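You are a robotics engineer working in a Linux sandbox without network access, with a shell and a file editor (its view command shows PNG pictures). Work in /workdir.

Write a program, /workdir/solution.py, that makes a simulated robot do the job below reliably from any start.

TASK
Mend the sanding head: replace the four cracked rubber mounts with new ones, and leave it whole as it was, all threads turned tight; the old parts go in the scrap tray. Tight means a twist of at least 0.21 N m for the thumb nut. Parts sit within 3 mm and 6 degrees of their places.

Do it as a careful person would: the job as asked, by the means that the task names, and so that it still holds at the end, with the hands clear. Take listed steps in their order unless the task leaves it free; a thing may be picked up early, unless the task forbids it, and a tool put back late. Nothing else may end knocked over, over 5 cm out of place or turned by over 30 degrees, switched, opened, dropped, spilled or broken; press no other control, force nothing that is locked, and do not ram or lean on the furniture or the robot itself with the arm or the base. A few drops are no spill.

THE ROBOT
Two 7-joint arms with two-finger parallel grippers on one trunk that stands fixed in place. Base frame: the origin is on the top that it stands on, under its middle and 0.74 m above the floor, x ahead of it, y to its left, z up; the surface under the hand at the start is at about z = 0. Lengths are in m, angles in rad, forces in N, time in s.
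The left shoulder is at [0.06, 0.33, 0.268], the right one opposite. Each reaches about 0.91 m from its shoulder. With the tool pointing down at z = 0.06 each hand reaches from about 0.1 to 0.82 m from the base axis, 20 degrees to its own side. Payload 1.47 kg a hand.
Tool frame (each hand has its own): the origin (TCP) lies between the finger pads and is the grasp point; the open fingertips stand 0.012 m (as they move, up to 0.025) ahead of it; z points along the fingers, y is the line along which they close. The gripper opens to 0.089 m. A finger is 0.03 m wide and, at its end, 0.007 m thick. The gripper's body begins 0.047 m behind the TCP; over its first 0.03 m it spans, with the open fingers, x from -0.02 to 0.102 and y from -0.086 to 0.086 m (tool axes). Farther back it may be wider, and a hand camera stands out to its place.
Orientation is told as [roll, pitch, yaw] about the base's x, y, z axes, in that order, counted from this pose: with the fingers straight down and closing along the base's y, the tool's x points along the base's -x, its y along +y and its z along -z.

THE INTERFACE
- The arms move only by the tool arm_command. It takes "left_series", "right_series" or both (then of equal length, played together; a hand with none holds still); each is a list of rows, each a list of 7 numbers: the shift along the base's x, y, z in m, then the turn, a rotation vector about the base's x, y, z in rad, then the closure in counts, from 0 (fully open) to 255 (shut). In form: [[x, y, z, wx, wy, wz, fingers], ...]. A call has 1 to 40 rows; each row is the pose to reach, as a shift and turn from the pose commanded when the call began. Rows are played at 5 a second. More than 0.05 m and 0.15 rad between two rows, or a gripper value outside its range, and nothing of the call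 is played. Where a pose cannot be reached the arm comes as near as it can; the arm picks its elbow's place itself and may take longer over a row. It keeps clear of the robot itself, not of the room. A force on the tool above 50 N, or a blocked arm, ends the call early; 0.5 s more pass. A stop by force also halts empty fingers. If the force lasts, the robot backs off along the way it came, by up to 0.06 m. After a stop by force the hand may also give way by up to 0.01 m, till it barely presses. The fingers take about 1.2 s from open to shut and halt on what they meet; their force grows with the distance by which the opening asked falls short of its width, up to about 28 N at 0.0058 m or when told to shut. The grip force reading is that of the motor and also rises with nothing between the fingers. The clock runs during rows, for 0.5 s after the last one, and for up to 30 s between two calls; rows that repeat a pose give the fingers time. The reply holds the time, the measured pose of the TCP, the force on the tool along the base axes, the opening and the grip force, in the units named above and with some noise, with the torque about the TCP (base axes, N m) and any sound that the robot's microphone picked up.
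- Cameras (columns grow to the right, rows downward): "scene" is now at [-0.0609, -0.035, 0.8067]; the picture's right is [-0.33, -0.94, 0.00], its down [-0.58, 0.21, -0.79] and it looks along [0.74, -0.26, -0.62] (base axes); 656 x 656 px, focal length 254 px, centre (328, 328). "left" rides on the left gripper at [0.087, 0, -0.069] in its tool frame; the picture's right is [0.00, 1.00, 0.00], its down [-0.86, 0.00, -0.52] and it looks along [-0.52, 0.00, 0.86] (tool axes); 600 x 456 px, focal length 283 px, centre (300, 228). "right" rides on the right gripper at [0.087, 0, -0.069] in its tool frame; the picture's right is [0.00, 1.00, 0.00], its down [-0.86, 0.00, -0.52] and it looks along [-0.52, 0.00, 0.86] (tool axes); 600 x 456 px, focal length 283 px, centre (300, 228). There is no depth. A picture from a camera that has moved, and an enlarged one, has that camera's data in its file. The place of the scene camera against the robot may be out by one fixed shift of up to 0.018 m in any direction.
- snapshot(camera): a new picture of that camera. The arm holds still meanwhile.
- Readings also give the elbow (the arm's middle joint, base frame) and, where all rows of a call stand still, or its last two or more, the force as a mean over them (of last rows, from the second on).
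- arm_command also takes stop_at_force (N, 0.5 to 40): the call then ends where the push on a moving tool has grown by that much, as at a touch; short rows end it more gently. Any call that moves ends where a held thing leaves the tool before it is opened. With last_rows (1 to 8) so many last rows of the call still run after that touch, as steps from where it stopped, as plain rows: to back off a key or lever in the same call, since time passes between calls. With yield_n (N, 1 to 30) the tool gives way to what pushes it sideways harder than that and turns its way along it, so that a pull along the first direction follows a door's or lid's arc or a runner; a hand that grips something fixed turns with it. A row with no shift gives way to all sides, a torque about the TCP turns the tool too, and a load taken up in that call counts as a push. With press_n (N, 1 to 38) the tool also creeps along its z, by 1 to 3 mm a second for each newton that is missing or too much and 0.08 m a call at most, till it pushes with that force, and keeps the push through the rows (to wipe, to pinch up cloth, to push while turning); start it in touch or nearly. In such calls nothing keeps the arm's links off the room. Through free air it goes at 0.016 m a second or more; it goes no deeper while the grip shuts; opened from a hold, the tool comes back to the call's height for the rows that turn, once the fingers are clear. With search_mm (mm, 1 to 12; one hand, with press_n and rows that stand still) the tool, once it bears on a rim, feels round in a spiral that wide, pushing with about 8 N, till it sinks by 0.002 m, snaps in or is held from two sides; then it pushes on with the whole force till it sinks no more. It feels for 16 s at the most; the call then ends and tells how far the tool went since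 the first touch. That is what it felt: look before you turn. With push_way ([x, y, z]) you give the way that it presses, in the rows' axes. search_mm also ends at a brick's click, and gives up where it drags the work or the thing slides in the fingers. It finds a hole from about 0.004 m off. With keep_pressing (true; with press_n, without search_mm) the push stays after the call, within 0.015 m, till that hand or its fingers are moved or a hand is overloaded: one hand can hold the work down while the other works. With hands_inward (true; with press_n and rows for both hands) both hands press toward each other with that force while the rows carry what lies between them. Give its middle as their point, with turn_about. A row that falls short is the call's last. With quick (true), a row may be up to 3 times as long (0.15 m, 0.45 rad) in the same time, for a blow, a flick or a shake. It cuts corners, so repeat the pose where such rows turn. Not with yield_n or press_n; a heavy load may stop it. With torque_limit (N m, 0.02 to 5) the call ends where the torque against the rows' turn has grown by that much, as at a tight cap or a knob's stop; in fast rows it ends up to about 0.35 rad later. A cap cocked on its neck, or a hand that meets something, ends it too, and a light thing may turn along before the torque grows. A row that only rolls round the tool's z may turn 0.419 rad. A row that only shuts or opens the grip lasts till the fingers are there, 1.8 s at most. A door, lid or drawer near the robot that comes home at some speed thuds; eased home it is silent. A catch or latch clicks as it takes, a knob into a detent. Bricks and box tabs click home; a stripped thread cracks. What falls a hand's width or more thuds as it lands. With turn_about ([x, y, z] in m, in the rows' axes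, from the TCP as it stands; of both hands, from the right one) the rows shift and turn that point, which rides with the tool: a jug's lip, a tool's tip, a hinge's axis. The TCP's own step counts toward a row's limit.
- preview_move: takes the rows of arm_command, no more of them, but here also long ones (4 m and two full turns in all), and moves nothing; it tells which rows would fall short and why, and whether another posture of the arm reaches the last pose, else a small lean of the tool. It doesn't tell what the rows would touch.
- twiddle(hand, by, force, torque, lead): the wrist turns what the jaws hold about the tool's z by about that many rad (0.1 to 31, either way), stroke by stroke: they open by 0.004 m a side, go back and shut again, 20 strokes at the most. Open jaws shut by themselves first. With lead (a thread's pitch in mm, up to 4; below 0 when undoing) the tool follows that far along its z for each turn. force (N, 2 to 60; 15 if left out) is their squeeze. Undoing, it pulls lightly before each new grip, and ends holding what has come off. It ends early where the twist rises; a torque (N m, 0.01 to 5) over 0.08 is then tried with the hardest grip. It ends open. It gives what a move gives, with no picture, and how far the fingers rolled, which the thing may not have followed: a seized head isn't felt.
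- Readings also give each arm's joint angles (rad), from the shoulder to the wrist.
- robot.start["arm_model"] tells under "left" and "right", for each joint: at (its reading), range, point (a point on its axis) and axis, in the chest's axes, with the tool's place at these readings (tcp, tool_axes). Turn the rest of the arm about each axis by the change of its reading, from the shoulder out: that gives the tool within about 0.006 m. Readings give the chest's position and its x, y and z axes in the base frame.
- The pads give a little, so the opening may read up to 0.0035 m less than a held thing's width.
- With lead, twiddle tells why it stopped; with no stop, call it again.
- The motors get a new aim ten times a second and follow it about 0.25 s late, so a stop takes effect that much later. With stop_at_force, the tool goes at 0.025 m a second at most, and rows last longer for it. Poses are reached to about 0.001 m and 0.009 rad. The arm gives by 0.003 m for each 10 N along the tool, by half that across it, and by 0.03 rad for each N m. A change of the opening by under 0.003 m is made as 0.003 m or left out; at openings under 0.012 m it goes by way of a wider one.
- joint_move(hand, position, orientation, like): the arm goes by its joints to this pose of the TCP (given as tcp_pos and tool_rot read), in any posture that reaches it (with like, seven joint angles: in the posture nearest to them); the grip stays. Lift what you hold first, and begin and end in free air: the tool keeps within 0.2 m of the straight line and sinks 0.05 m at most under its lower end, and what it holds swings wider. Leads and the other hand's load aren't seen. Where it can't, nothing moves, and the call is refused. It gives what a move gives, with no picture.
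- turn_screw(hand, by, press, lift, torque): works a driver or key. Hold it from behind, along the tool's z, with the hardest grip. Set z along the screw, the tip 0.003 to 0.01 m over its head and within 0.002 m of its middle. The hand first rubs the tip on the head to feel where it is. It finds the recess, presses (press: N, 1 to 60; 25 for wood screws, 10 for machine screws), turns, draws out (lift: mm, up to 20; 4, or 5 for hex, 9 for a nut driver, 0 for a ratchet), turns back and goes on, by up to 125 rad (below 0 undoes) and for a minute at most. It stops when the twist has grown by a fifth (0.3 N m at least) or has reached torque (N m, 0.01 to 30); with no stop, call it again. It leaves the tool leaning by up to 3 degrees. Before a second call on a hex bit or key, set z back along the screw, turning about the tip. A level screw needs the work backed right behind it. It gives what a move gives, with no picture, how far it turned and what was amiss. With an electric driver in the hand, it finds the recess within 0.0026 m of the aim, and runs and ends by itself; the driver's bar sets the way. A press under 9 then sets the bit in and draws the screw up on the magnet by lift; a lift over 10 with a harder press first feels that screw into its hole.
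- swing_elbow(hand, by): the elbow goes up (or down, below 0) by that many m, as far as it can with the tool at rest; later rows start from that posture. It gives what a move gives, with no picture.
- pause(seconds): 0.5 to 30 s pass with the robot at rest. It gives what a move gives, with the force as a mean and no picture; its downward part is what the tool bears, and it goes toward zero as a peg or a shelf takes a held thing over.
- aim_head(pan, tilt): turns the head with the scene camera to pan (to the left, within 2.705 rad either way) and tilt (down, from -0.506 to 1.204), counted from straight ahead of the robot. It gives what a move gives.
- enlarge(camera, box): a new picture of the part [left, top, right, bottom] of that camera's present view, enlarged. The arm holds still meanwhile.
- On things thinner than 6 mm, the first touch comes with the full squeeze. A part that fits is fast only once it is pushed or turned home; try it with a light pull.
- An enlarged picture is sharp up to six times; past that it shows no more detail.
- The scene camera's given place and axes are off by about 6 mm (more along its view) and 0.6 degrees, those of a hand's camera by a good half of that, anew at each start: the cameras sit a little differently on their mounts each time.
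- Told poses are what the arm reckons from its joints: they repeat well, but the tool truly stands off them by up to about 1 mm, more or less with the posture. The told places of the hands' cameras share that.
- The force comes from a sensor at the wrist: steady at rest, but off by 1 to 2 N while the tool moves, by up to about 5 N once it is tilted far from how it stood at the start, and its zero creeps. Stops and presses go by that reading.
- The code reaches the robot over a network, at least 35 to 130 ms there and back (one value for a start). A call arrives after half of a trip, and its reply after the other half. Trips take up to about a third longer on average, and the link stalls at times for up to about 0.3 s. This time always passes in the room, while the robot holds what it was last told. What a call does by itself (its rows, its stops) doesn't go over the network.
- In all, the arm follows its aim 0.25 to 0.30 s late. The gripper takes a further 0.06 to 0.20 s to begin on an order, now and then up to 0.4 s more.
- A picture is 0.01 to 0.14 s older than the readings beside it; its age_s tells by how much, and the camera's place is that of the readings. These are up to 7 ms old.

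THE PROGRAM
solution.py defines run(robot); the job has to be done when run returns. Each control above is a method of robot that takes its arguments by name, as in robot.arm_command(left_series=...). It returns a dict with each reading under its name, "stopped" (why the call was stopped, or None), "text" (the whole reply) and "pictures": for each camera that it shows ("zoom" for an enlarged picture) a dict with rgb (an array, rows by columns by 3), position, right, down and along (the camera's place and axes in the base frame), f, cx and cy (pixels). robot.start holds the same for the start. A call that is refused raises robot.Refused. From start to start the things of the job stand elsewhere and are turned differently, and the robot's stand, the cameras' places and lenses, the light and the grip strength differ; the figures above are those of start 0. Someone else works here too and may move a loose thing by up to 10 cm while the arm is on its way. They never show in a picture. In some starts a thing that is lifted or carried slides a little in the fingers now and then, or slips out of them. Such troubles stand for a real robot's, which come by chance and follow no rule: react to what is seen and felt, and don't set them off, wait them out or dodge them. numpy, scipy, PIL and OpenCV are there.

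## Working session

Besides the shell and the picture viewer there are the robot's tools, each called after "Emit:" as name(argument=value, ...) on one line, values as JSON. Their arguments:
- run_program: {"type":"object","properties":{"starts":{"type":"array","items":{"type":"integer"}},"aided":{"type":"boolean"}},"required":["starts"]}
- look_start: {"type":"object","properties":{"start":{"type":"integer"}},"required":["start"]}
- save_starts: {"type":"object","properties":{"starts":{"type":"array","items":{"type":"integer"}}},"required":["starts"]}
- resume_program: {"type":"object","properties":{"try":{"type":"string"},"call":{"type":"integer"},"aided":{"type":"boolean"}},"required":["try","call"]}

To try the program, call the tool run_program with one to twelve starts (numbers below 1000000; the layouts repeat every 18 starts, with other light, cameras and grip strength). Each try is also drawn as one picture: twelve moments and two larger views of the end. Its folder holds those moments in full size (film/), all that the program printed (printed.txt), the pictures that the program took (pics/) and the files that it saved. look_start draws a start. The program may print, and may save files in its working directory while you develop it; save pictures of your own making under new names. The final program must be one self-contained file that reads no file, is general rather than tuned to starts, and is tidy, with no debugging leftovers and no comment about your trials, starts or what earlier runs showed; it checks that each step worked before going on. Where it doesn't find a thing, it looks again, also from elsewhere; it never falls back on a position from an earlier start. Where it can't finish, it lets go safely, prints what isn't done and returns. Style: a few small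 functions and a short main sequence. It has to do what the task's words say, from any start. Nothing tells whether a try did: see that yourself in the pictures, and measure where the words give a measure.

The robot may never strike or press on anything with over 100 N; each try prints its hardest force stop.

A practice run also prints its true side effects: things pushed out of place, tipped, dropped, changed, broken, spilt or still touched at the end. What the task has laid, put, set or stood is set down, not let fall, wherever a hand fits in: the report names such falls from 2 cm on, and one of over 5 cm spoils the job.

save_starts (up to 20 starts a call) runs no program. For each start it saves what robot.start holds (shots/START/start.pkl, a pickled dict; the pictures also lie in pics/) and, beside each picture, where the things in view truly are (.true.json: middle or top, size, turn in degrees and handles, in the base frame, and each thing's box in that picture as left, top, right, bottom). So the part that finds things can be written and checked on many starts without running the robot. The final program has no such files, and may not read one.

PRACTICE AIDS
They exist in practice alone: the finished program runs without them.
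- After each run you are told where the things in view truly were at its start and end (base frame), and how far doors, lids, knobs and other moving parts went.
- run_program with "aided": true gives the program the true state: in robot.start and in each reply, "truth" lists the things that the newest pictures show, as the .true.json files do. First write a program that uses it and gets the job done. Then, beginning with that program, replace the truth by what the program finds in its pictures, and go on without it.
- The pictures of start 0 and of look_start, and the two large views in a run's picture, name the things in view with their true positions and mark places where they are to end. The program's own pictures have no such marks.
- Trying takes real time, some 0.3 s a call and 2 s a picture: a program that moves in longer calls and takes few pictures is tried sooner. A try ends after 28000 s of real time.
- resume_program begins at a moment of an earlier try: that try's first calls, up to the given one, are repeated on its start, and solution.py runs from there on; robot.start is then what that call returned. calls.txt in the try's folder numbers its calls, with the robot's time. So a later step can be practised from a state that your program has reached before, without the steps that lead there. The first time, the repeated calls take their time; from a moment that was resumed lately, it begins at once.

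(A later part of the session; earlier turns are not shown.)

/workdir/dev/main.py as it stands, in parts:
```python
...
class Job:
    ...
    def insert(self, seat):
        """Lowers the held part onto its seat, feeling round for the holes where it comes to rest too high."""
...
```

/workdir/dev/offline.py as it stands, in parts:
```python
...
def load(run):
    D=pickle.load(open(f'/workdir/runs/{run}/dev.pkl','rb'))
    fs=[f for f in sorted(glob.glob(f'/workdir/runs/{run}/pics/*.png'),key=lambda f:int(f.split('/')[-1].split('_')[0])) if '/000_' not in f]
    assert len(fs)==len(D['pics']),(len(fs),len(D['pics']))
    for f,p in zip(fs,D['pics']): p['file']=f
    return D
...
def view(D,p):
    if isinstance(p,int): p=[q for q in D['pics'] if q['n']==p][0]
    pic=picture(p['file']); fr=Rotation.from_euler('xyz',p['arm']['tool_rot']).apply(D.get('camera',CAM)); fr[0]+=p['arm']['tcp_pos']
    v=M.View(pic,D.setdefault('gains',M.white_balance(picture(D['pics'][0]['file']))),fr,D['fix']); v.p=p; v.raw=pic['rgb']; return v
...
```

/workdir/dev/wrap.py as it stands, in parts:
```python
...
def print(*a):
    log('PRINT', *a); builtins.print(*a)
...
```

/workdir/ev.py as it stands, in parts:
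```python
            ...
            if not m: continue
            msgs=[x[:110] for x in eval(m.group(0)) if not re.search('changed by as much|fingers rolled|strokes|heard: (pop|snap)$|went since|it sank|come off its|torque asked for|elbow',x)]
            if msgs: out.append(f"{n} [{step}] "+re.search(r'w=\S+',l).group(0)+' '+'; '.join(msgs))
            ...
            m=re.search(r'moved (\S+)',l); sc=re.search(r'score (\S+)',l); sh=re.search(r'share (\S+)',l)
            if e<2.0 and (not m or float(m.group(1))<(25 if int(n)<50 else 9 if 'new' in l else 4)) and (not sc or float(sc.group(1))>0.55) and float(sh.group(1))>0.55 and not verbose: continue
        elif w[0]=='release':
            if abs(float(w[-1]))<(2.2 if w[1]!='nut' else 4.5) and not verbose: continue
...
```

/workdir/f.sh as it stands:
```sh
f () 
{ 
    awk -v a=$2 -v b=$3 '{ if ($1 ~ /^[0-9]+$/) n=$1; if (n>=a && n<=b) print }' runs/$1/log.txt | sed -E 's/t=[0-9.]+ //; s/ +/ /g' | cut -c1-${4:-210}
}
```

Emit:
run_program(starts=[56,57,58,61,63,64,65,66,67,68,69,70], aided=true)

```text
start 56: the program ran to its end; ended at 699 s after 382 calls; force stops 2, the hardest at 50 N; side effects: mount old0 on the floor; picture: runs/036_start56/film.png
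truly, at the start (base frame, m): new rubber mount middle [0.54, 0.275, 0.028], turned 61.0 degrees; new rubber mount middle [0.501, 0.297, 0.028], turned 61.0 degrees; new rubber mount middle [0.462, 0.319, 0.028], turned 61.0 degrees; new rubber mount middle [0.422, 0.341, 0.028], turned 61.0 degrees; pad plate middle [0.484, 0.435, 0.109], turned 45.0 degrees; sanding pad middle [0.484, 0.435, 0.124], turned 45.0 degrees; scrap tray top [0.588, 0.56, 0.004], turned -82.0 degrees; spares block middle [0.472, 0.291, 0.008], turned 61.0 degrees; leaflet middle [0.287, 0.706, 0.133], turned 38.0 degrees; scrap tray middle [0.588, 0.56, 0.015], turned -82.0 degrees
truly, at the end (base frame, m): new rubber mount middle [0.54, 0.275, 0.028], turned 61.0 degrees; new rubber mount middle [0.516, 0.283, 0.024], turned 49.0 degrees; new rubber mount middle [0.467, 0.295, 0.024], turned 14.0 degrees; new rubber mount middle [0.422, 0.341, 0.028], turned 61.0 degrees; pad plate middle [0.523, 0.361, 0.023], turned 47.0 degrees; thick washer middle [0.58, 0.325, 0.003], turned 56.0 degrees; thumb nut middle [0.506, 0.654, 0.006], turned -29.0 degrees; sanding pad middle [0.356, 0.145, 0.017], turned -45.0 degrees; cracked rubber mount middle [0.427, 0.404, 0.092], turned 45.0 degrees; cracked rubber mount middle [0.515, 0.452, 0.088], turned -110.0 degrees; cracked rubber mount middle [0.515, 0.492, 0.092], turned 45.0 degrees; spares block middle [0.472, 0.29, 0.008], turned 61.0 degrees; scrap tray middle [0.588, 0.56, 0.015], turned -82.0 degrees; walnut panel middle [0.753, 0.626, 0.047], turned 45.0 degrees; walnut panel middle [0.718, 0.661, 0.047], turned 45.0 degrees; walnut panel middle [0.682, 0.697, 0.047], turned 45.0 degrees
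Stopped: the plate could not be brought to its place. Not done: take apart, scrap old mounts, fit new mounts, put together

start 57: the program ran to its end; ended at 1153 s after 595 calls; force stops 0; side effects: none; picture: runs/036_start57/film.png
truly, at the start (base frame, m): new rubber mount middle [0.46, 0.228, 0.028], turned 34.0 degrees; new rubber mount middle [0.435, 0.265, 0.028], turned 34.0 degrees; new rubber mount middle [0.409, 0.303, 0.028], turned 34.0 degrees; new rubber mount middle [0.384, 0.34, 0.028], turned 34.0 degrees; pad plate middle [0.484, 0.435, 0.109], turned 45.0 degrees; sanding pad middle [0.484, 0.435, 0.124], turned 45.0 degrees; cracked rubber mount middle [0.453, 0.378, 0.092], turned 45.0 degrees; cracked rubber mount middle [0.428, 0.404, 0.092], turned 45.0 degrees; cracked rubber mount middle [0.541, 0.466, 0.092], turned 45.0 degrees; scrap tray top [0.6, 0.567, 0.004], turned 54.0 degrees; spares block middle [0.405, 0.273, 0.008], turned 34.0 degrees
truly, at the end (base frame, m): sanding pad middle [0.484, 0.435, 0.124], turned 45.0 degrees; spares block middle [0.405, 0.273, 0.008], turned 34.0 degrees; scrap tray middle [0.6, 0.567, 0.015], turned 54.0 degrees; leaflet middle [0.301, 0.653, 0.133], turned 38.0 degrees; walnut panel middle [0.682, 0.697, 0.047], turned 45.0 degrees; panel rack middle [0.7, 0.679, 0.012], turned 45.0 degrees

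start 58: the program ran to its end; ended at 933 s after 443 calls; force stops 0; side effects: none; picture: runs/036_start58/film.png
truly, at the start (base frame, m): new rubber mount middle [0.274, -0.42, 0.028], turned -47.0 degrees; new rubber mount middle [0.307, -0.389, 0.028], turned -47.0 degrees; new rubber mount middle [0.339, -0.359, 0.028], turned -47.0 degrees; new rubber mount middle [0.372, -0.328, 0.028], turned -47.0 degrees; pad plate middle [0.506, -0.414, 0.109], turned -45.0 degrees; sanding pad middle [0.506, -0.414, 0.124], turned -45.0 degrees; cracked rubber mount middle [0.449, -0.383, 0.092], turned -45.0 degrees; cracked rubber mount middle [0.474, -0.357, 0.092], turned -45.0 degrees; scrap tray top [0.61, -0.56, 0.004], turned -40.0 degrees; leaflet middle [0.757, -0.207, 0.133], turned -49.0 degrees; leaflet middle [0.529, 0.077, 0.811], turned -45.0 degrees; spares block middle [0.309, -0.359, 0.008], turned -47.0 degrees; scrap tray middle [0.61, -0.56, 0.015], turned -40.0 degrees
truly, at the end (base frame, m): new rubber mount middle [0.474, -0.357, 0.092], turned -120.0 degrees; pad plate middle [0.505, -0.414, 0.109], turned -45.0 degrees; sanding pad middle [0.505, -0.414, 0.124], turned -45.0 degrees; cracked rubber mount middle [0.645, -0.549, 0.022], turned -45.0 degrees; scrap tray top [0.61, -0.56, 0.004], turned -40.0 degrees; spares block middle [0.309, -0.36, 0.008], turned -47.0 degrees; scrap tray middle [0.61, -0.56, 0.015], turned -40.0 degrees; leaflet middle [0.757, -0.207, 0.133], turned -49.0 degrees; walnut panel middle [0.732, -0.647, 0.047], turned -45.0 degrees; walnut panel middle [0.696, -0.682, 0.047], turned -45.0 degrees; walnut panel middle [0.803, -0.576, 0.047], turned -45.0 degrees; panel rack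 middle [0.75, -0.629, 0.012], turned -45.0 degrees; cross bar middle [0.659, -0.734, 0.015], turned -45.0 degrees; leaflet middle [0.529, 0.077, 0.811], turned -45.0 degrees; cross bar middle [0.622, -0.771, 0.015], turned -45.0 degrees

start 61: the program ran to its end; ended at 1126 s after 529 calls; force stops 0; side effects: none; picture: runs/036_start61/film.png
truly, at the start (base frame, m): new rubber mount middle [0.492, 0.23, 0.028], turned 48.0 degrees; new rubber mount middle [0.458, 0.26, 0.028], turned 48.0 degrees; new rubber mount middle [0.425, 0.29, 0.028], turned 48.0 degrees; new rubber mount middle [0.391, 0.32, 0.028], turned 48.0 degrees; pad plate middle [0.484, 0.435, 0.109], turned 45.0 degrees; sanding pad middle [0.484, 0.435, 0.124], turned 45.0 degrees; cracked rubber mount middle [0.453, 0.378, 0.092], turned 45.0 degrees; cracked rubber mount middle [0.428, 0.404, 0.092], turned 45.0 degrees; cracked rubber mount middle [0.541, 0.466, 0.092], turned 45.0 degrees; cracked rubber mount middle [0.515, 0.492, 0.092], turned 45.0 degrees; scrap tray top [0.554, 0.579, 0.004], turned -98.0 degrees; leaflet middle [0.273, 0.698, 0.133], turned 40.0 degrees; spares block middle [0.428, 0.261, 0.008], turned 48.0 degrees
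truly, at the end (base frame, m): sanding pad middle [0.485, 0.435, 0.124], turned 45.0 degrees; spares block middle [0.428, 0.261, 0.008], turned 48.0 degrees; scrap tray middle [0.554, 0.579, 0.015], turned -98.0 degrees; leaflet middle [0.273, 0.698, 0.133], turned 40.0 degrees

start 63: the program ran to its end; ended at 1245 s after 625 calls; force stops 0; side effects: none; picture: runs/036_start63/film.png
truly, at the start (base frame, m): new rubber mount middle [0.494, 0.241, 0.028], turned 46.0 degrees; new rubber mount middle [0.462, 0.273, 0.028], turned 46.0 degrees; new rubber mount middle [0.429, 0.304, 0.028], turned 46.0 degrees; new rubber mount middle [0.397, 0.335, 0.028], turned 46.0 degrees; pad plate middle [0.484, 0.435, 0.109], turned 45.0 degrees; sanding pad middle [0.484, 0.435, 0.124], turned 45.0 degrees; cracked rubber mount middle [0.453, 0.378, 0.092], turned 45.0 degrees; cracked rubber mount middle [0.428, 0.404, 0.092], turned 45.0 degrees; cracked rubber mount middle [0.515, 0.492, 0.092], turned 45.0 degrees; scrap tray top [0.589, 0.58, 0.004], turned 54.0 degrees; leaflet middle [0.333, 0.609, 0.133], turned 42.0 degrees; leaflet middle [-0.006, 0.459, 0.811], turned 45.0 degrees
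truly, at the end (base frame, m): sanding pad middle [0.485, 0.435, 0.124], turned 45.0 degrees; spares block middle [0.432, 0.274, 0.008], turned 46.0 degrees; leaflet middle [0.333, 0.609, 0.133], turned 42.0 degrees; walnut panel middle [0.682, 0.697, 0.047], turned 45.0 degrees; panel rack middle [0.7, 0.679, 0.012], turned 45.0 degrees

start 64: the program ran to its end; ended at 1038 s after 527 calls; force stops 0; side effects: none; picture: runs/036_start64/film.png
truly, at the start (base frame, m): new rubber mount middle [0.513, 0.248, 0.028], turned 56.0 degrees; new rubber mount middle [0.475, 0.273, 0.028], turned 56.0 degrees; new rubber mount middle [0.438, 0.298, 0.028], turned 56.0 degrees; new rubber mount middle [0.4, 0.323, 0.028], turned 56.0 degrees; pad plate middle [0.484, 0.435, 0.109], turned 45.0 degrees; sanding pad middle [0.484, 0.435, 0.124], turned 45.0 degrees; cracked rubber mount middle [0.453, 0.378, 0.092], turned 45.0 degrees; cracked rubber mount middle [0.428, 0.404, 0.092], turned 45.0 degrees; cracked rubber mount middle [0.541, 0.466, 0.092], turned 45.0 degrees; cracked rubber mount middle [0.515, 0.492, 0.092], turned 45.0 degrees; scrap tray top [0.65, 0.52, 0.004], turned 39.0 degrees; leaflet middle [0.314, 0.652, 0.133], turned 45.0 degrees; spares block middle [0.445, 0.269, 0.008], turned 56.0 degrees; leaflet middle [-0.006, 0.459, 0.811], turned 45.0 degrees
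truly, at the end (base frame, m): sanding pad middle [0.485, 0.435, 0.124], turned 45.0 degrees; spares block middle [0.445, 0.269, 0.008], turned 56.0 degrees; scrap tray middle [0.65, 0.52, 0.015], turned 39.0 degrees; leaflet middle [0.314, 0.652, 0.133], turned 45.0 degrees; walnut panel middle [0.682, 0.697, 0.047], turned 45.0 degrees; panel rack middle [0.7, 0.679, 0.012], turned 45.0 degrees

start 65: the program ran to its end; ended at 1149 s after 461 calls; force stops 0; side effects: none; picture: runs/036_start65/film.png
truly, at the start (base frame, m): new rubber mount middle [0.353, -0.331, 0.028], turned -45.0 degrees; new rubber mount middle [0.385, -0.299, 0.028], turned -45.0 degrees; new rubber mount middle [0.416, -0.267, 0.028], turned -45.0 degrees; new rubber mount middle [0.448, -0.236, 0.028], turned -45.0 degrees; pad plate middle [0.506, -0.414, 0.109], turned -45.0 degrees; sanding pad middle [0.506, -0.414, 0.124], turned -45.0 degrees; cracked rubber mount middle [0.449, -0.383, 0.092], turned -45.0 degrees; cracked rubber mount middle [0.537, -0.47, 0.092], turned -45.0 degrees; scrap tray top [0.593, -0.554, 0.004], turned 147.0 degrees; spares block middle [0.386, -0.269, 0.008], turned -45.0 degrees; leaflet middle [0.693, -0.246, 0.133], turned -46.0 degrees; scrap tray middle [0.593, -0.554, 0.015], turned 147.0 degrees
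truly, at the end (base frame, m): new rubber mount middle [0.562, -0.445, 0.092], turned 134.0 degrees; new rubber mount middle [0.449, -0.383, 0.092], turned -60.0 degrees; pad plate middle [0.505, -0.414, 0.109], turned -45.0 degrees; sanding pad middle [0.505, -0.414, 0.124], turned -45.0 degrees; scrap tray top [0.593, -0.554, 0.004], turned 146.0 degrees; spares block middle [0.386, -0.269, 0.008], turned -45.0 degrees; leaflet middle [0.693, -0.246, 0.133], turned -46.0 degrees; scrap tray middle [0.593, -0.554, 0.015], turned 146.0 degrees; walnut panel middle [0.732, -0.647, 0.047], turned -45.0 degrees; walnut panel middle [0.696, -0.682, 0.047], turned -45.0 degrees; panel rack middle [0.75, -0.629, 0.012], turned -45.0 degrees; cross bar middle [0.659, -0.734, 0.015], turned -45.0 degrees

start 66: the program ran to its end; ended at 1049 s after 536 calls; force stops 0; side effects: none; picture: runs/036_start66/film.png
truly, at the start (base frame, m): new rubber mount middle [0.477, 0.208, 0.028], turned 36.0 degrees; new rubber mount middle [0.45, 0.244, 0.028], turned 36.0 degrees; new rubber mount middle [0.424, 0.28, 0.028], turned 36.0 degrees; new rubber mount middle [0.397, 0.317, 0.028], turned 36.0 degrees; pad plate middle [0.484, 0.435, 0.109], turned 45.0 degrees; sanding pad middle [0.484, 0.435, 0.124], turned 45.0 degrees; cracked rubber mount middle [0.453, 0.378, 0.092], turned 45.0 degrees; cracked rubber mount middle [0.428, 0.404, 0.092], turned 45.0 degrees; cracked rubber mount middle [0.541, 0.466, 0.092], turned 45.0 degrees; cracked rubber mount middle [0.515, 0.492, 0.092], turned 45.0 degrees; scrap tray top [0.639, 0.505, 0.004], turned 32.0 degrees; leaflet middle [0.295, 0.709, 0.133], turned 42.0 degrees; spares block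 middle [0.421, 0.25, 0.008], turned 36.0 degrees; leaflet middle [-0.006, 0.459, 0.811], turned 45.0 degrees
truly, at the end (base frame, m): new rubber mount middle [0.541, 0.466, 0.092], turned -75.0 degrees; new rubber mount middle [0.453, 0.378, 0.092], turned 120.0 degrees; pad plate middle [0.485, 0.435, 0.109], turned 45.0 degrees; thick washer middle [0.485, 0.435, 0.117], turned 45.0 degrees; thumb nut middle [0.484, 0.435, 0.126], turned -84.0 degrees; sanding pad middle [0.485, 0.435, 0.124], turned 45.0 degrees; cracked rubber mount middle [0.673, 0.49, 0.022], turned -150.0 degrees; cracked rubber mount middle [0.639, 0.541, 0.022], turned -15.0 degrees; cracked rubber mount middle [0.638, 0.47, 0.022], turned 15.0 degrees; cracked rubber mount middle [0.606, 0.52, 0.022], turned 120.0 degrees; scrap tray top [0.639, 0.506, 0.004], turned 32.0 degrees; spares block middle [0.421, 0.251, 0.008], turned 36.0 degrees; scrap tray middle [0.639, 0.506, 0.015], turned 32.0 degrees; leaflet middle [0.295, 0.709, 0.133], turned 42.0 degrees; walnut panel middle [0.647, 0.732, 0.047], turned 45.0 degrees; panel rack middle [0.7, 0.679, 0.012], turned 45.0 degrees

start 67: the program ran to its end; ended at 1069 s after 452 calls; force stops 0; side effects: none; picture: runs/036_start67/film.png
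truly, at the start (base frame, m): new rubber mount middle [0.331, -0.321, 0.028], turned -50.0 degrees; new rubber mount middle [0.366, -0.292, 0.028], turned -50.0 degrees; new rubber mount middle [0.4, -0.263, 0.028], turned -50.0 degrees; new rubber mount middle [0.434, -0.233, 0.028], turned -50.0 degrees; pad plate middle [0.47, -0.378, 0.109], turned -45.0 degrees; sanding pad middle [0.47, -0.378, 0.124], turned -45.0 degrees; cracked rubber mount middle [0.414, -0.347, 0.092], turned -45.0 degrees; cracked rubber mount middle [0.501, -0.435, 0.092], turned -45.0 degrees; scrap tray top [0.569, -0.496, 0.004], turned 114.0 degrees; leaflet middle [0.683, -0.211, 0.133], turned -56.0 degrees; spares block middle [0.37, -0.262, 0.008], turned -50.0 degrees
truly, at the end (base frame, m): new rubber mount middle [0.527, -0.41, 0.092], turned -90.0 degrees; new rubber mount middle [0.414, -0.347, 0.092], turned 45.0 degrees; pad plate middle [0.47, -0.378, 0.109], turned -45.0 degrees; sanding pad middle [0.47, -0.378, 0.124], turned -45.0 degrees; cracked rubber mount middle [0.551, -0.526, 0.022], turned 105.0 degrees; cracked rubber mount middle [0.535, -0.49, 0.022], turned 150.0 degrees; spares block middle [0.37, -0.262, 0.008], turned -50.0 degrees; scrap tray middle [0.569, -0.496, 0.015], turned 114.0 degrees; leaflet middle [0.683, -0.211, 0.133], turned -56.0 degrees; walnut panel middle [0.696, -0.612, 0.047], turned -45.0 degrees; walnut panel middle [0.661, -0.647, 0.047], turned -45.0 degrees; walnut panel middle [0.767, -0.541, 0.047], turned -45.0 degrees; panel rack middle [0.714, -0.594, 0.012], turned -45.0 degrees; cross bar middle [0.624, -0.699, 0.015], turned -45.0 degrees; cross bar middle [0.587, -0.735, 0.015], turned -45.0 degrees

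start 68: the program ran to its end; ended at 1103 s after 533 calls; force stops 0; side effects: none; picture: runs/036_start68/film.png
truly, at the start (base frame, m): new rubber mount middle [0.503, 0.211, 0.028], turned 36.0 degrees; new rubber mount middle [0.476, 0.248, 0.028], turned 36.0 degrees; new rubber mount middle [0.45, 0.284, 0.028], turned 36.0 degrees; new rubber mount middle [0.423, 0.32, 0.028], turned 36.0 degrees; pad plate middle [0.484, 0.435, 0.109], turned 45.0 degrees; sanding pad middle [0.484, 0.435, 0.124], turned 45.0 degrees; cracked rubber mount middle [0.515, 0.491, 0.092], turned 45.0 degrees; scrap tray top [0.627, 0.558, 0.004], turned 46.0 degrees; leaflet middle [0.337, 0.638, 0.133], turned 48.0 degrees; spares block middle [0.447, 0.254, 0.008], turned 36.0 degrees
truly, at the end (base frame, m): sanding pad middle [0.485, 0.435, 0.124], turned 45.0 degrees; spares block middle [0.446, 0.253, 0.008], turned 36.0 degrees; leaflet middle [0.337, 0.638, 0.133], turned 48.0 degrees; scrap tray middle [0.627, 0.558, 0.015], turned 46.0 degrees

start 69: the program ran to its end; ended at 1071 s after 526 calls; force stops 0; side effects: none; picture: runs/036_start69/film.png
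truly, at the start (base frame, m): new rubber mount middle [0.541, 0.259, 0.028], turned 67.0 degrees; new rubber mount middle [0.5, 0.276, 0.028], turned 67.0 degrees; new rubber mount middle [0.458, 0.294, 0.028], turned 67.0 degrees; new rubber mount middle [0.417, 0.311, 0.028], turned 67.0 degrees; pad plate middle [0.484, 0.435, 0.109], turned 45.0 degrees; sanding pad middle [0.484, 0.435, 0.124], turned 45.0 degrees; cracked rubber mount middle [0.453, 0.378, 0.092], turned 45.0 degrees; cracked rubber mount middle [0.428, 0.404, 0.092], turned 45.0 degrees; scrap tray top [0.667, 0.485, 0.004], turned -42.0 degrees; leaflet middle [0.369, 0.593, 0.133], turned 41.0 degrees; spares block middle [0.471, 0.267, 0.008], turned 67.0 degrees
truly, at the end (base frame, m): sanding pad middle [0.485, 0.435, 0.124], turned 45.0 degrees; leaflet middle [0.369, 0.593, 0.133], turned 41.0 degrees; spares block middle [0.471, 0.267, 0.008], turned 67.0 degrees; scrap tray middle [0.667, 0.485, 0.015], turned -42.0 degrees; walnut panel middle [0.682, 0.697, 0.047], turned 45.0 degrees; panel rack middle [0.7, 0.679, 0.012], turned 45.0 degrees

start 70: the program ran to its end; ended at 1069 s after 489 calls; force stops 0; side effects: none; picture: runs/036_start70/film.png
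truly, at the start (base frame, m): new rubber mount middle [0.359, -0.329, 0.028], turned -65.0 degrees; new rubber mount middle [0.4, -0.31, 0.028], turned -65.0 degrees; new rubber mount middle [0.441, -0.291, 0.028], turned -65.0 degrees; new rubber mount middle [0.481, -0.272, 0.028], turned -65.0 degrees; pad plate middle [0.506, -0.414, 0.109], turned -45.0 degrees; sanding pad middle [0.506, -0.414, 0.124], turned -45.0 degrees; cracked rubber mount middle [0.449, -0.383, 0.092], turned -45.0 degrees; cracked rubber mount middle [0.474, -0.357, 0.092], turned -45.0 degrees; cracked rubber mount middle [0.537, -0.47, 0.092], turned -45.0 degrees; cracked rubber mount middle [0.562, -0.445, 0.092], turned -45.0 degrees; scrap tray top [0.58, -0.565, 0.004], turned -63.0 degrees; leaflet middle [0.693, -0.237, 0.133], turned -39.0 degrees; spares block middle [0.412, -0.282, 0.008], turned -65.0 degrees; scrap tray middle [0.58, -0.565, 0.015], turned -63.0 degrees
truly, at the end (base frame, m): new rubber mount middle [0.536, -0.471, 0.092], turned 31.0 degrees; new rubber mount middle [0.474, -0.357, 0.092], turned 165.0 degrees; new rubber mount middle [0.562, -0.444, 0.092], turned -90.0 degrees; new rubber mount middle [0.448, -0.383, 0.092], turned -74.0 degrees; pad plate middle [0.506, -0.414, 0.109], turned -45.0 degrees; sanding pad middle [0.506, -0.414, 0.124], turned -45.0 degrees; cracked rubber mount middle [0.598, -0.533, 0.022], turned 30.0 degrees; cracked rubber mount middle [0.544, -0.56, 0.022], turned 30.0 degrees; cracked rubber mount middle [0.562, -0.597, 0.022], turned 30.0 degrees; scrap tray top [0.58, -0.565, 0.004], turned -63.0 degrees; spares block middle [0.412, -0.282, 0.008], turned -65.0 degrees; leaflet middle [0.693, -0.237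, 0.133], turned -39.0 degrees; scrap tray middle [0.58, -0.565, 0.015], turned -63.0 degrees; walnut panel middle [0.732, -0.647, 0.047], turned -45.0 degrees; walnut panel middle [0.767, -0.612, 0.047], turned -45.0 degrees; walnut panel middle [0.696, -0.682, 0.047], turned -45.0 degrees
```

```bash
cd /workdir; sed -i "s/elif w\[0\]=='release':/elif w[0]=='grip':\n            if float(w[3])>.6 and not verbose: continue\n        elif w[0]=='release':/; s/|torque asked for|elbow'/|torque asked for|elbow|approached as far as the arm can: row 1\$'/; s/(25 if int(n)<50/(32 if int(n)<55/; s/if e<2.0 and/if e<2.5 and/" ev.py; python3 ev.py 036 14 | cut -c1-200
```

```text
== 036_start56 END calls 382 real 414 t=699.4 searches 0 homes 0 err mean 3.4
    135 [pick plate] w=0.0437 stopped in row 2 (left hand): the held thing left the tool; the commanded pose is now the measured one
    135 RAISE Lost the plate is not in the fingers in pick
    136 SEARCH plate
    165 spot plate score 0.56 share 0.00 err [-6.1 -3.4] yaw -0.1 tilt 13 moved 13.3
    165 FOUND plate [0.5139 0.3556 0.01  ] err [-6.1 -3.4] yaw -0.1 tilt 13
    175 spot plate score 0.79 share 0.45 err [-0.8 -1.6] yaw -0.8 tilt 13 moved 5.9
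    178 spot plate score 0.77 share 0.52 err [-0.8 -1.6] yaw -0.6 tilt 13 moved 0.1
    181 [pick plate] w=0.0719 stopped in row 4 (left hand): the force on the tool passed its limit at 50 N (the readings are from after the 
    183 RAISE Lost the plate is not where it was seen in pick
    184 SEARCH plate
    214 spot plate score 0.57 share 0.07 err [-7.3 -1. ] yaw -2.0 tilt 13 moved 23.4
    214 FOUND plate [0.5127 0.359  0.01  ] err [-7.3 -1. ] yaw -2.0 tilt 13
    224 spot plate score 0.80 share 0.45 err [-2.2 -0.7] yaw 1.9 tilt 13 moved 6.1
== 036_start57 END calls 595 real 707 t=1153.3 searches 1 homes 8 err mean 0.8
    386 RAISE Lost the plate is not where it was seen in pick
    387 SEARCH plate
    413 FOUND plate [0.7148 0.4609 0.01  ] err [-0.2 -1.1] yaw 0.1 tilt 0
    426 [pick plate] w=0.0 left hand out of reach, approached as far as the arm can: row 1 (row 1: joint 1 at its end (1 is at the should
    435 spot plate score 0.89 share 0.48 err [-0.3 -1.4] yaw 0.0 tilt 0 moved 0.4
    436 [pick plate] w=0.0 left hand out of reach, approached as far as the arm can: row 1 (row 1: joint 1 at its end (1 is at the should
== 036_start58 END calls 443 real 610 t=932.9 searches 1 homes 8 err mean 1.0
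    38 spot block score 0.84 share 0.48 err [ 0.5 -0.5] yaw 0.2 tilt 0 moved 16.5
    224 spot block score 0.84 share 0.40 err [0.5 0.7] yaw 0.3 tilt 0 moved 1.2
    251 spot block score 0.87 share 0.46 err [1.3 0.5] yaw 0.1 tilt 0 moved 0.9
    254 spot new mount score 0.90 share 1.00 err [ 0.  -0.2] yaw 0.0 tilt 0 moved 10.5
    278 spot block score 0.90 share 0.52 err [1.4 0.5] yaw 0.2 tilt 0 moved 0.0
== 036_start61 END calls 529 real 712 t=1126.1 searches 1 homes 8 err mean 0.7
== 036_start63 END calls 625 real 754 t=1244.7 searches 0 homes 8 err mean 0.7
    107 [set_down nut] w=0.0 heard: thud; stopped in row 4 (left hand): the held thing left the tool; the commanded pose is now the measured one
    107 RAISE Lost the nut is not in the fingers in set_down
    108 SEARCH nut
    135 FOUND nut [0.5864 0.2937 0.012 ] err [-0.6 -0.3] yaw 0.0 tilt 0
    145 NOSPOT nut score 0.00 share 0.00 err [46.4 25.7] yaw 0.0 tilt 0 moved 0.0
    145 FETCH nut [ 0.5864  0.2937 -0.    ]
    152 RAISE Lost the nut is not in the fingers in fetch
    153 SEARCH nut
    180 FOUND nut [0.5392 0.2672 0.012 ] err [-0.8 -0.8] yaw 0.0 tilt 0
    412 spot new mount score 0.88 share 1.00 err [0.9 0.1] yaw 0.0 tilt 0 moved 9.4
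== 036_start64 END calls 527 real 638 t=1037.7 searches 0 homes 8 err mean 0.5
== 036_start65 END calls 461 real 718 t=1148.5 searches 2 homes 8 err mean 1.1
== 036_start66 END calls 536 real 644 t=1048.9 searches 0 homes 8 err mean 0.6
    55 spot block score 0.87 share 0.86 err [-0.6  0.4] yaw -0.1 tilt 0 moved 15.6
== 036_start67 END calls 452 real 661 t=1069.1 searches 1 homes 8 err mean 0.7
    198 spot block score 0.85 share 0.46 err [-1.1 -0.5] yaw 0.5 tilt 0 moved 0.2
== 036_start68 END calls 533 real 705 t=1102.9 searches 5 homes 8 err mean 0.9
    58 spot block score 0.87 share 0.82 err [-0.8 -0.4] yaw 0.4 tilt 0 moved 15.4
    72 release pad dz 4.4
    188 release old mount dz -2.5
    381 spot plate score 0.87 share 0.28 err [ 1.1 -1. ] yaw -0.2 tilt 0 moved 1.8
== 036_start69 END calls 526 real 679 t=1070.9 searches 2 homes 8 err mean 0.6
== 036_start70 END calls 489 real 686 t=1068.9 searches 2 homes 8 err mean 0.6
    319 RAISE Lost the plate is not where it was seen in pick
    320 SEARCH plate
    340 FOUND plate [ 0.3301 -0.4288  0.01  ] err [0.1 0.2] yaw 0.1 tilt 0
```

```bash
cd /workdir; source f.sh; f 036_start56 124 137 330; f 036_start56 165 184 250; python3 ev.py 036_start56 60 | tail -32 | cut -c1-170
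```

```text
 124 arm_com p=[0.5797 0.3243 0.0266] r=[-0.003 0. -2.363] F=[-0.6 0.5 0.9] w=0.0236 q=[-2.04 -1.17 1.82 1.94 1.26 1.21 0.05] {'stop_at_force': 4} ["stopped in row 16 (left hand): the force on the tool changed by as much as was asked; the commanded pose now lies on the row's line, as far along as the tool got"]
 125 arm_com p=[0.5799 0.3243 0.0266] r=[-0.003 0. -2.363] F=[-0.4 0.5 0.4] w=0.0236 q=[-2.04 -1.17 1.82 1.94 1.26 1.21 0.05] {'stop_at_force': 4} ["stopped in row 3 (left hand): the force on the tool changed by as much as was asked; the commanded pose now lies on the row's line, as far along as the tool got"]
release washer dz 0.3
 126 arm_com p=[0.5799 0.3243 0.0266] r=[-0.003 0. -2.363] F=[-0.3 0.3 0. ] w=0.0375 q=[-2.04 -1.17 1.82 1.94 1.26 1.21 0.05] 
 127 arm_com p=[0.5794 0.3244 0.0569] r=[ 0.005 -0.002 -2.363] F=[-0.6 0.5 0.3] w=0.0375 q=[-2.02 -1.12 1.76 1.95 1.21 1.25 0.06] 
pick plate
 128 arm_com p=[0.5792 0.3242 0.1898] r=[ 0.005 0. -2.363] F=[-0.2 0.6 0.3] w=0.0375 q=[-1.96 -0.98 1.53 1.83 1. 1.46 0.14] 
 129 arm_com p=[0.4839 0.4343 0.1899] r=[ 0.002 0. -2.355] F=[-0.3 0.4 -0.2] w=0.0375 q=[-1.91 -0.92 1.35 2.15 0.92 1.38 -0.15] 
 130 arm_com p=[0.4838 0.4344 0.1898] r=[ 0.002 0. -2.355] F=[-0.2 0.5 0. ] w=0.0716 q=[-1.91 -0.92 1.35 2.15 0.92 1.38 -0.15] 
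 131 arm_com p=[0.4838 0.4345 0.1491] r=[ 0.002 0. -2.353] F=[-0.4 0.4 -0.1] w=0.0716 q=[-1.93 -0.96 1.44 2.21 0.99 1.31 -0.18] 
 132 arm_com p=[0.4843 0.4342 0.1267] r=[ 0. 0. -2.361] F=[-0.4 0.7 0. ] w=0.0716 q=[-1.95 -0.96 1.5 2.23 1.03 1.26 -0.2 ] {'stop_at_force': 6} 
 133 arm_com p=[0.4841 0.4343 0.1268] r=[ 0. 0. -2.361] F=[0.2 0.9 0.1] w=0.058 q=[-1.95 -0.96 1.5 2.23 1.03 1.26 -0.2 ] 
 134 arm_com p=[0.4845 0.4342 0.1385] r=[ 0. 0. -2.361] F=[-0.5 0.8 -2. ] w=0.058 q=[-1.94 -0.95 1.47 2.22 1. 1.28 -0.18] 
 T pad plate [0.484, 0.435, 0.121] y45.0 t0
 135 arm_com p=[0.4846 0.4346 0.1897] r=[ 0. 0. -2.361] F=[-0.2 0.5 -0.2] w=0.0437 q=[-1.91 -0.93 1.35 2.15 0.92 1.39 -0.15] ['stopped in row 2 (left hand): the held thing left the tool; the commanded pose is now the measured one']
 T new rubbe [0.506, 0.292, 0.03] y64.0 t25; new rubbe [0.469, 0.299, 0.023] y11.0 t90; pad plate [0.522, 0.363, 0.025] y45.0 t12; cracked r [0.465, 0.407, 0.088] y-150.0 t90; spares bl [0.472, 0.29, 0.008] y61.0 t0
RAISE Lost the plate is not in the fingers in pick
 136 arm_com p=[0.4845 0.4346 0.1898] r=[ 0. 0. -2.361] F=[-0.2 0.4 0. ] w=0.0719 q=[-1.91 -0.92 1.35 2.15 0.92 1.39 -0.15] 
 T new rubbe [0.541, 0.275, 0.028] y61.0 t0; new rubbe [0.516, 0.283, 0.024] y49.0 t90; new rubbe [0.464, 0.296, 0.024] y12.0 t90; pad plate [0.52, 0.359, 0.023] y45.0 t13; cracked r [0.469, 0.409, 0.088] y-147.0 t90
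SEARCH plate
 137 arm_com p=[0.4841 0.4347 0.2303] r=[ 0. 0.002 -2.361] F=[-0.5 0.4 0.1] w=0.0719 q=[-1.89 -0.89 1.27 2.09 0.85 1.46 -0.12] 
 165 enlarge
spot plate score 0.56 share 0.00 err [-6.1 -3.4] yaw -0.1 tilt 13 moved 13.3
FOUND plate [0.5139 0.3556 0.01 ] err [-6.1 -3.4] yaw -0.1 tilt 13
 166 arm_com p=[0.4727 0.3998 0.1898] r=[-0.004 0.005 2.318] F=[-0.2 0.4 -0.1] w=0.0887 q=[-1.63 -0.62 1.3 2.26 0.66 1.16 -1.51] 
 167 arm_com p=[0.4727 0.3998 0.1897] r=[-0.004 0.005 2.318] F=[-0.1 0.6 0. ] w=0.0 q=[-1.63 -0.62 1.3 2.26 0.66 1.16 -1.51] 
 168 arm_com p=[0.5144 0.3555 0.1898] r=[-0.003 0.003 -2.358] F=[-0.4 0.5 -0.2] w=0.0 q=[-1.8 -0.98 1.38 2.08 0.97 1.43 0.02] 
 169 arm_com p=[0.5133 0.356 0.085 ] r=[-0.002 0.002 -2.36 ] F=[-0.7 0.6 -0.4] w=0.0 q=[-1.86 -1.06 1.61 2.19 1.16 1.25 -0.05] 
 170 arm_com p=[0.5144 0.3559 0.0573] r=[-0.002 0.003 -2.36 ] F=[0.4 0.7 1. ] w=0.0 q=[-1.89 -1.07 1.69 2.2 1.21 1.2 -0.07] {'stop_at_force': 4} ["stopped in row 12 (left hand): the force on the tool changed by as much as was asked; the commanded pos
 T new rubbe [0.465, 0.296, 0.024] y12.0 t90; pad plate [0.52, 0.36, 0.023] y46.0 t13
 171 arm_com p=[0.5147 0.356 0.0573] r=[-0.002 0.001 -2.361] F=[0. 0.1 0.8] w=0.0 q=[-1.89 -1.07 1.69 2.19 1.21 1.2 -0.07] {'stop_at_force': 4} ["stopped in row 3 (left hand): the force on the tool changed by as much as was asked; the commanded pose 
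 172 arm_com p=[0.5134 0.3557 0.19 ] r=[ 0.007 0.002 -2.361] F=[-0.2 0.5 -0.2] w=0.0 q=[-1.8 -0.97 1.38 2.09 0.96 1.42 0.02] 
 173 arm_com p=[0.4737 0.3961 0.1899] r=[0.004 0.002 2.353] F=[-0.3 0.5 -0.1] w=0.0 q=[-1.64 -0.63 1.31 2.25 0.66 1.18 -1.47] 
 174 pause p=[0.4737 0.3959 0.1898] r=[0.004 0. 2.355] F=[-0.2 0.4 -0.2] w=0.0 q=[-1.64 -0.63 1.31 2.25 0.66 1.18 -1.47] 
 175 enlarge
spot plate score 0.79 share 0.45 err [-0.8 -1.6] yaw -0.8 tilt 13 moved 5.9
pick plate
 176 arm_com p=[0.479 0.3986 0.1896] r=[0.004 0. 2.363] F=[-0.3 0.3 -0.2] w=0.0 q=[-1.67 -0.62 1.34 2.23 0.66 1.17 -1.46] 
 177 pause p=[0.479 0.3983 0.1896] r=[0.004 0. 2.363] F=[-0.3 0.4 -0.2] w=0.0 q=[-1.66 -0.62 1.33 2.23 0.66 1.17 -1.46] 
 178 enlarge
spot plate score 0.77 share 0.52 err [-0.8 -1.6] yaw -0.6 tilt 13 moved 0.1
 179 arm_com p=[0.5188 0.3588 0.1895] r=[ 0.003 -0.002 -2.344] F=[-0.5 0.6 0. ] w=0.0 q=[-1.83 -0.97 1.4 2.07 0.96 1.43 0.04] 
 180 arm_com p=[0.5187 0.3588 0.1893] r=[ 0.003 -0.002 -2.346] F=[-0.3 0.6 0.1] w=0.0716 q=[-1.83 -0.97 1.4 2.07 0.96 1.43 0.03] 
 181 arm_com p=[0.5191 0.3576 0.0903] r=[ 0. -0.002 -2.346] F=[ 0.5 -0.4 1.7] w=0.0719 q=[-1.88 -1.04 1.62 2.16 1.14 1.25 -0.03] ['stopped in row 4 (left hand): the force on the tool passed its limit at 50 N (the readings are from after the stop); th
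 182 arm_com p=[0.5196 0.3571 0.0904] r=[ 0.002 -0.002 -2.346] F=[ 0. -1. 1.6] w=0.0716 q=[-1.88 -1.04 1.62 2.16 1.14 1.25 -0.02] {'stop_at_force': 6} ["stopped in row 3 (left hand): the force on the tool changed by as much as was asked; the commande
 183 arm_com p=[0.5199 0.357 0.0904] r=[ 0.002 -0.002 -2.346] F=[0. 0. 0.9] w=0.0716 q=[-1.88 -1.03 1.62 2.16 1.13 1.25 -0.02] {'stop_at_force': 6} ["stopped in row 3 (left hand): the force on the tool changed by as much as was asked; the commanded p
RAISE Lost the plate is not where it was seen in pick
 184 arm_com p=[0.5196 0.3573 0.0906] r=[ 0.004 -0.002 -2.346] F=[ 0.6 -1.2 0.6] w=0.0716 q=[-1.88 -1.03 1.62 2.16 1.14 1.25 -0.03] 
SEARCH plate
    175 spot plate score 0.79 share 0.45 err [-0.8 -1.6] yaw -0.8 tilt 13 moved 5.9
    178 spot plate score 0.77 share 0.52 err [-0.8 -1.6] yaw -0.6 tilt 13 moved 0.1
    181 [pick plate] w=0.0719 stopped in row 4 (left hand): the force on the tool passed its limit at 50 N (the readings are from after the 
    183 RAISE Lost the plate is not where it was seen in pick
    184 SEARCH plate
    214 spot plate score 0.57 share 0.07 err [-7.3 -1. ] yaw -2.0 tilt 13 moved 23.4
    214 FOUND plate [0.5127 0.359  0.01  ] err [-7.3 -1. ] yaw -2.0 tilt 13
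    224 spot plate score 0.80 share 0.45 err [-2.2 -0.7] yaw 1.9 tilt 13 moved 6.1
    228 spot plate score 0.80 share 0.43 err [-1.3 -1.5] yaw -0.4 tilt 13 moved 1.2
    233 RAISE Lost the plate is not where it was seen in pick
    234 SEARCH plate
    264 spot plate score 0.57 share 0.04 err [-7.9 -1.8] yaw -0.8 tilt 13 moved 22.9
    264 FOUND plate [0.5131 0.3582 0.01  ] err [-7.9 -1.8] yaw -0.8 tilt 13
    274 spot plate score 0.75 share 0.52 err [-2.  -2.1] yaw 1.9 tilt 13 moved 6.9
    278 spot plate score 0.81 share 0.53 err [-0.6 -2.1] yaw -0.1 tilt 13 moved 1.4
    283 RAISE Lost the plate is not where it was seen in pick
    284 SEARCH plate
    313 spot plate score 0.60 share 0.00 err [-5.9 -4.1] yaw 0.2 tilt 13 moved 23.6
    313 FOUND plate [0.5161 0.3569 0.01  ] err [-5.9 -4.1] yaw 0.2 tilt 13
    324 spot plate score 0.81 share 0.55 err [-0.2 -1.4] yaw 0.2 tilt 13 moved 6.3
    327 spot plate score 0.82 share 0.52 err [ 0.  -2.2] yaw 0.1 tilt 13 moved 0.8
    330 [pick plate] w=0.0725 stopped in row 4 (left hand): the force on the tool passed its limit at 50 N (the readings are from after the 
    332 RAISE Lost the plate is not where it was seen in pick
    333 SEARCH plate
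    362 spot plate score 0.60 share 0.05 err [-4.7 -0.2] yaw -0.1 tilt 13 moved 14.5
    362 FOUND plate [0.5173 0.3608 0.01  ] err [-4.7 -0.2] yaw -0.1 tilt 13
    372 NOSPOT plate score 0.75 share 0.38 err [-1.6 -1.6] yaw 1.0 tilt 13 moved 4.4
    372 FETCH plate [0.5214 0.3594 0.0317]
    379 RAISE Lost the plate is not in the fingers in fetch
    380 [pick plate] w=0.0725 heard: thud, thud, thud, thud
    380 RAISE Unfinished the plate could not be brought to its place in transfer
    380 PRINT Stopped: the plate could not be brought to its place. Not done: take apart, scrap old mounts, fit new mounts, put together
```

```bash
cd /workdir; python3 - <<'P'
import sys; sys.path.insert(0,'dev')
from offline import *
D=load('036_start56'); print([p['n'] for p in D['pics']])
def im(n): return view(D,min(D['pics'],key=lambda p:abs(p['n']-n))).raw[...,::-1]
cv2.imwrite('/tmp/m.png',np.vstack([np.hstack([im(142),im(148),im(165)]),np.hstack([im(175),im(224),im(382)])]))
P
```

```text
[8, 13, 16, 19, 23, 27, 32, 35, 42, 46, 51, 142, 147, 150, 155, 158, 161, 165, 175, 178, 190, 195, 198, 203, 206, 211, 214, 224, 228, 240, 245, 248, 253, 256, 261, 264, 274, 278, 290, 295, 298, 303, 306, 310, 313, 324, 327, 339, 344, 347, 352, 355, 358, 362, 372, 382]
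```

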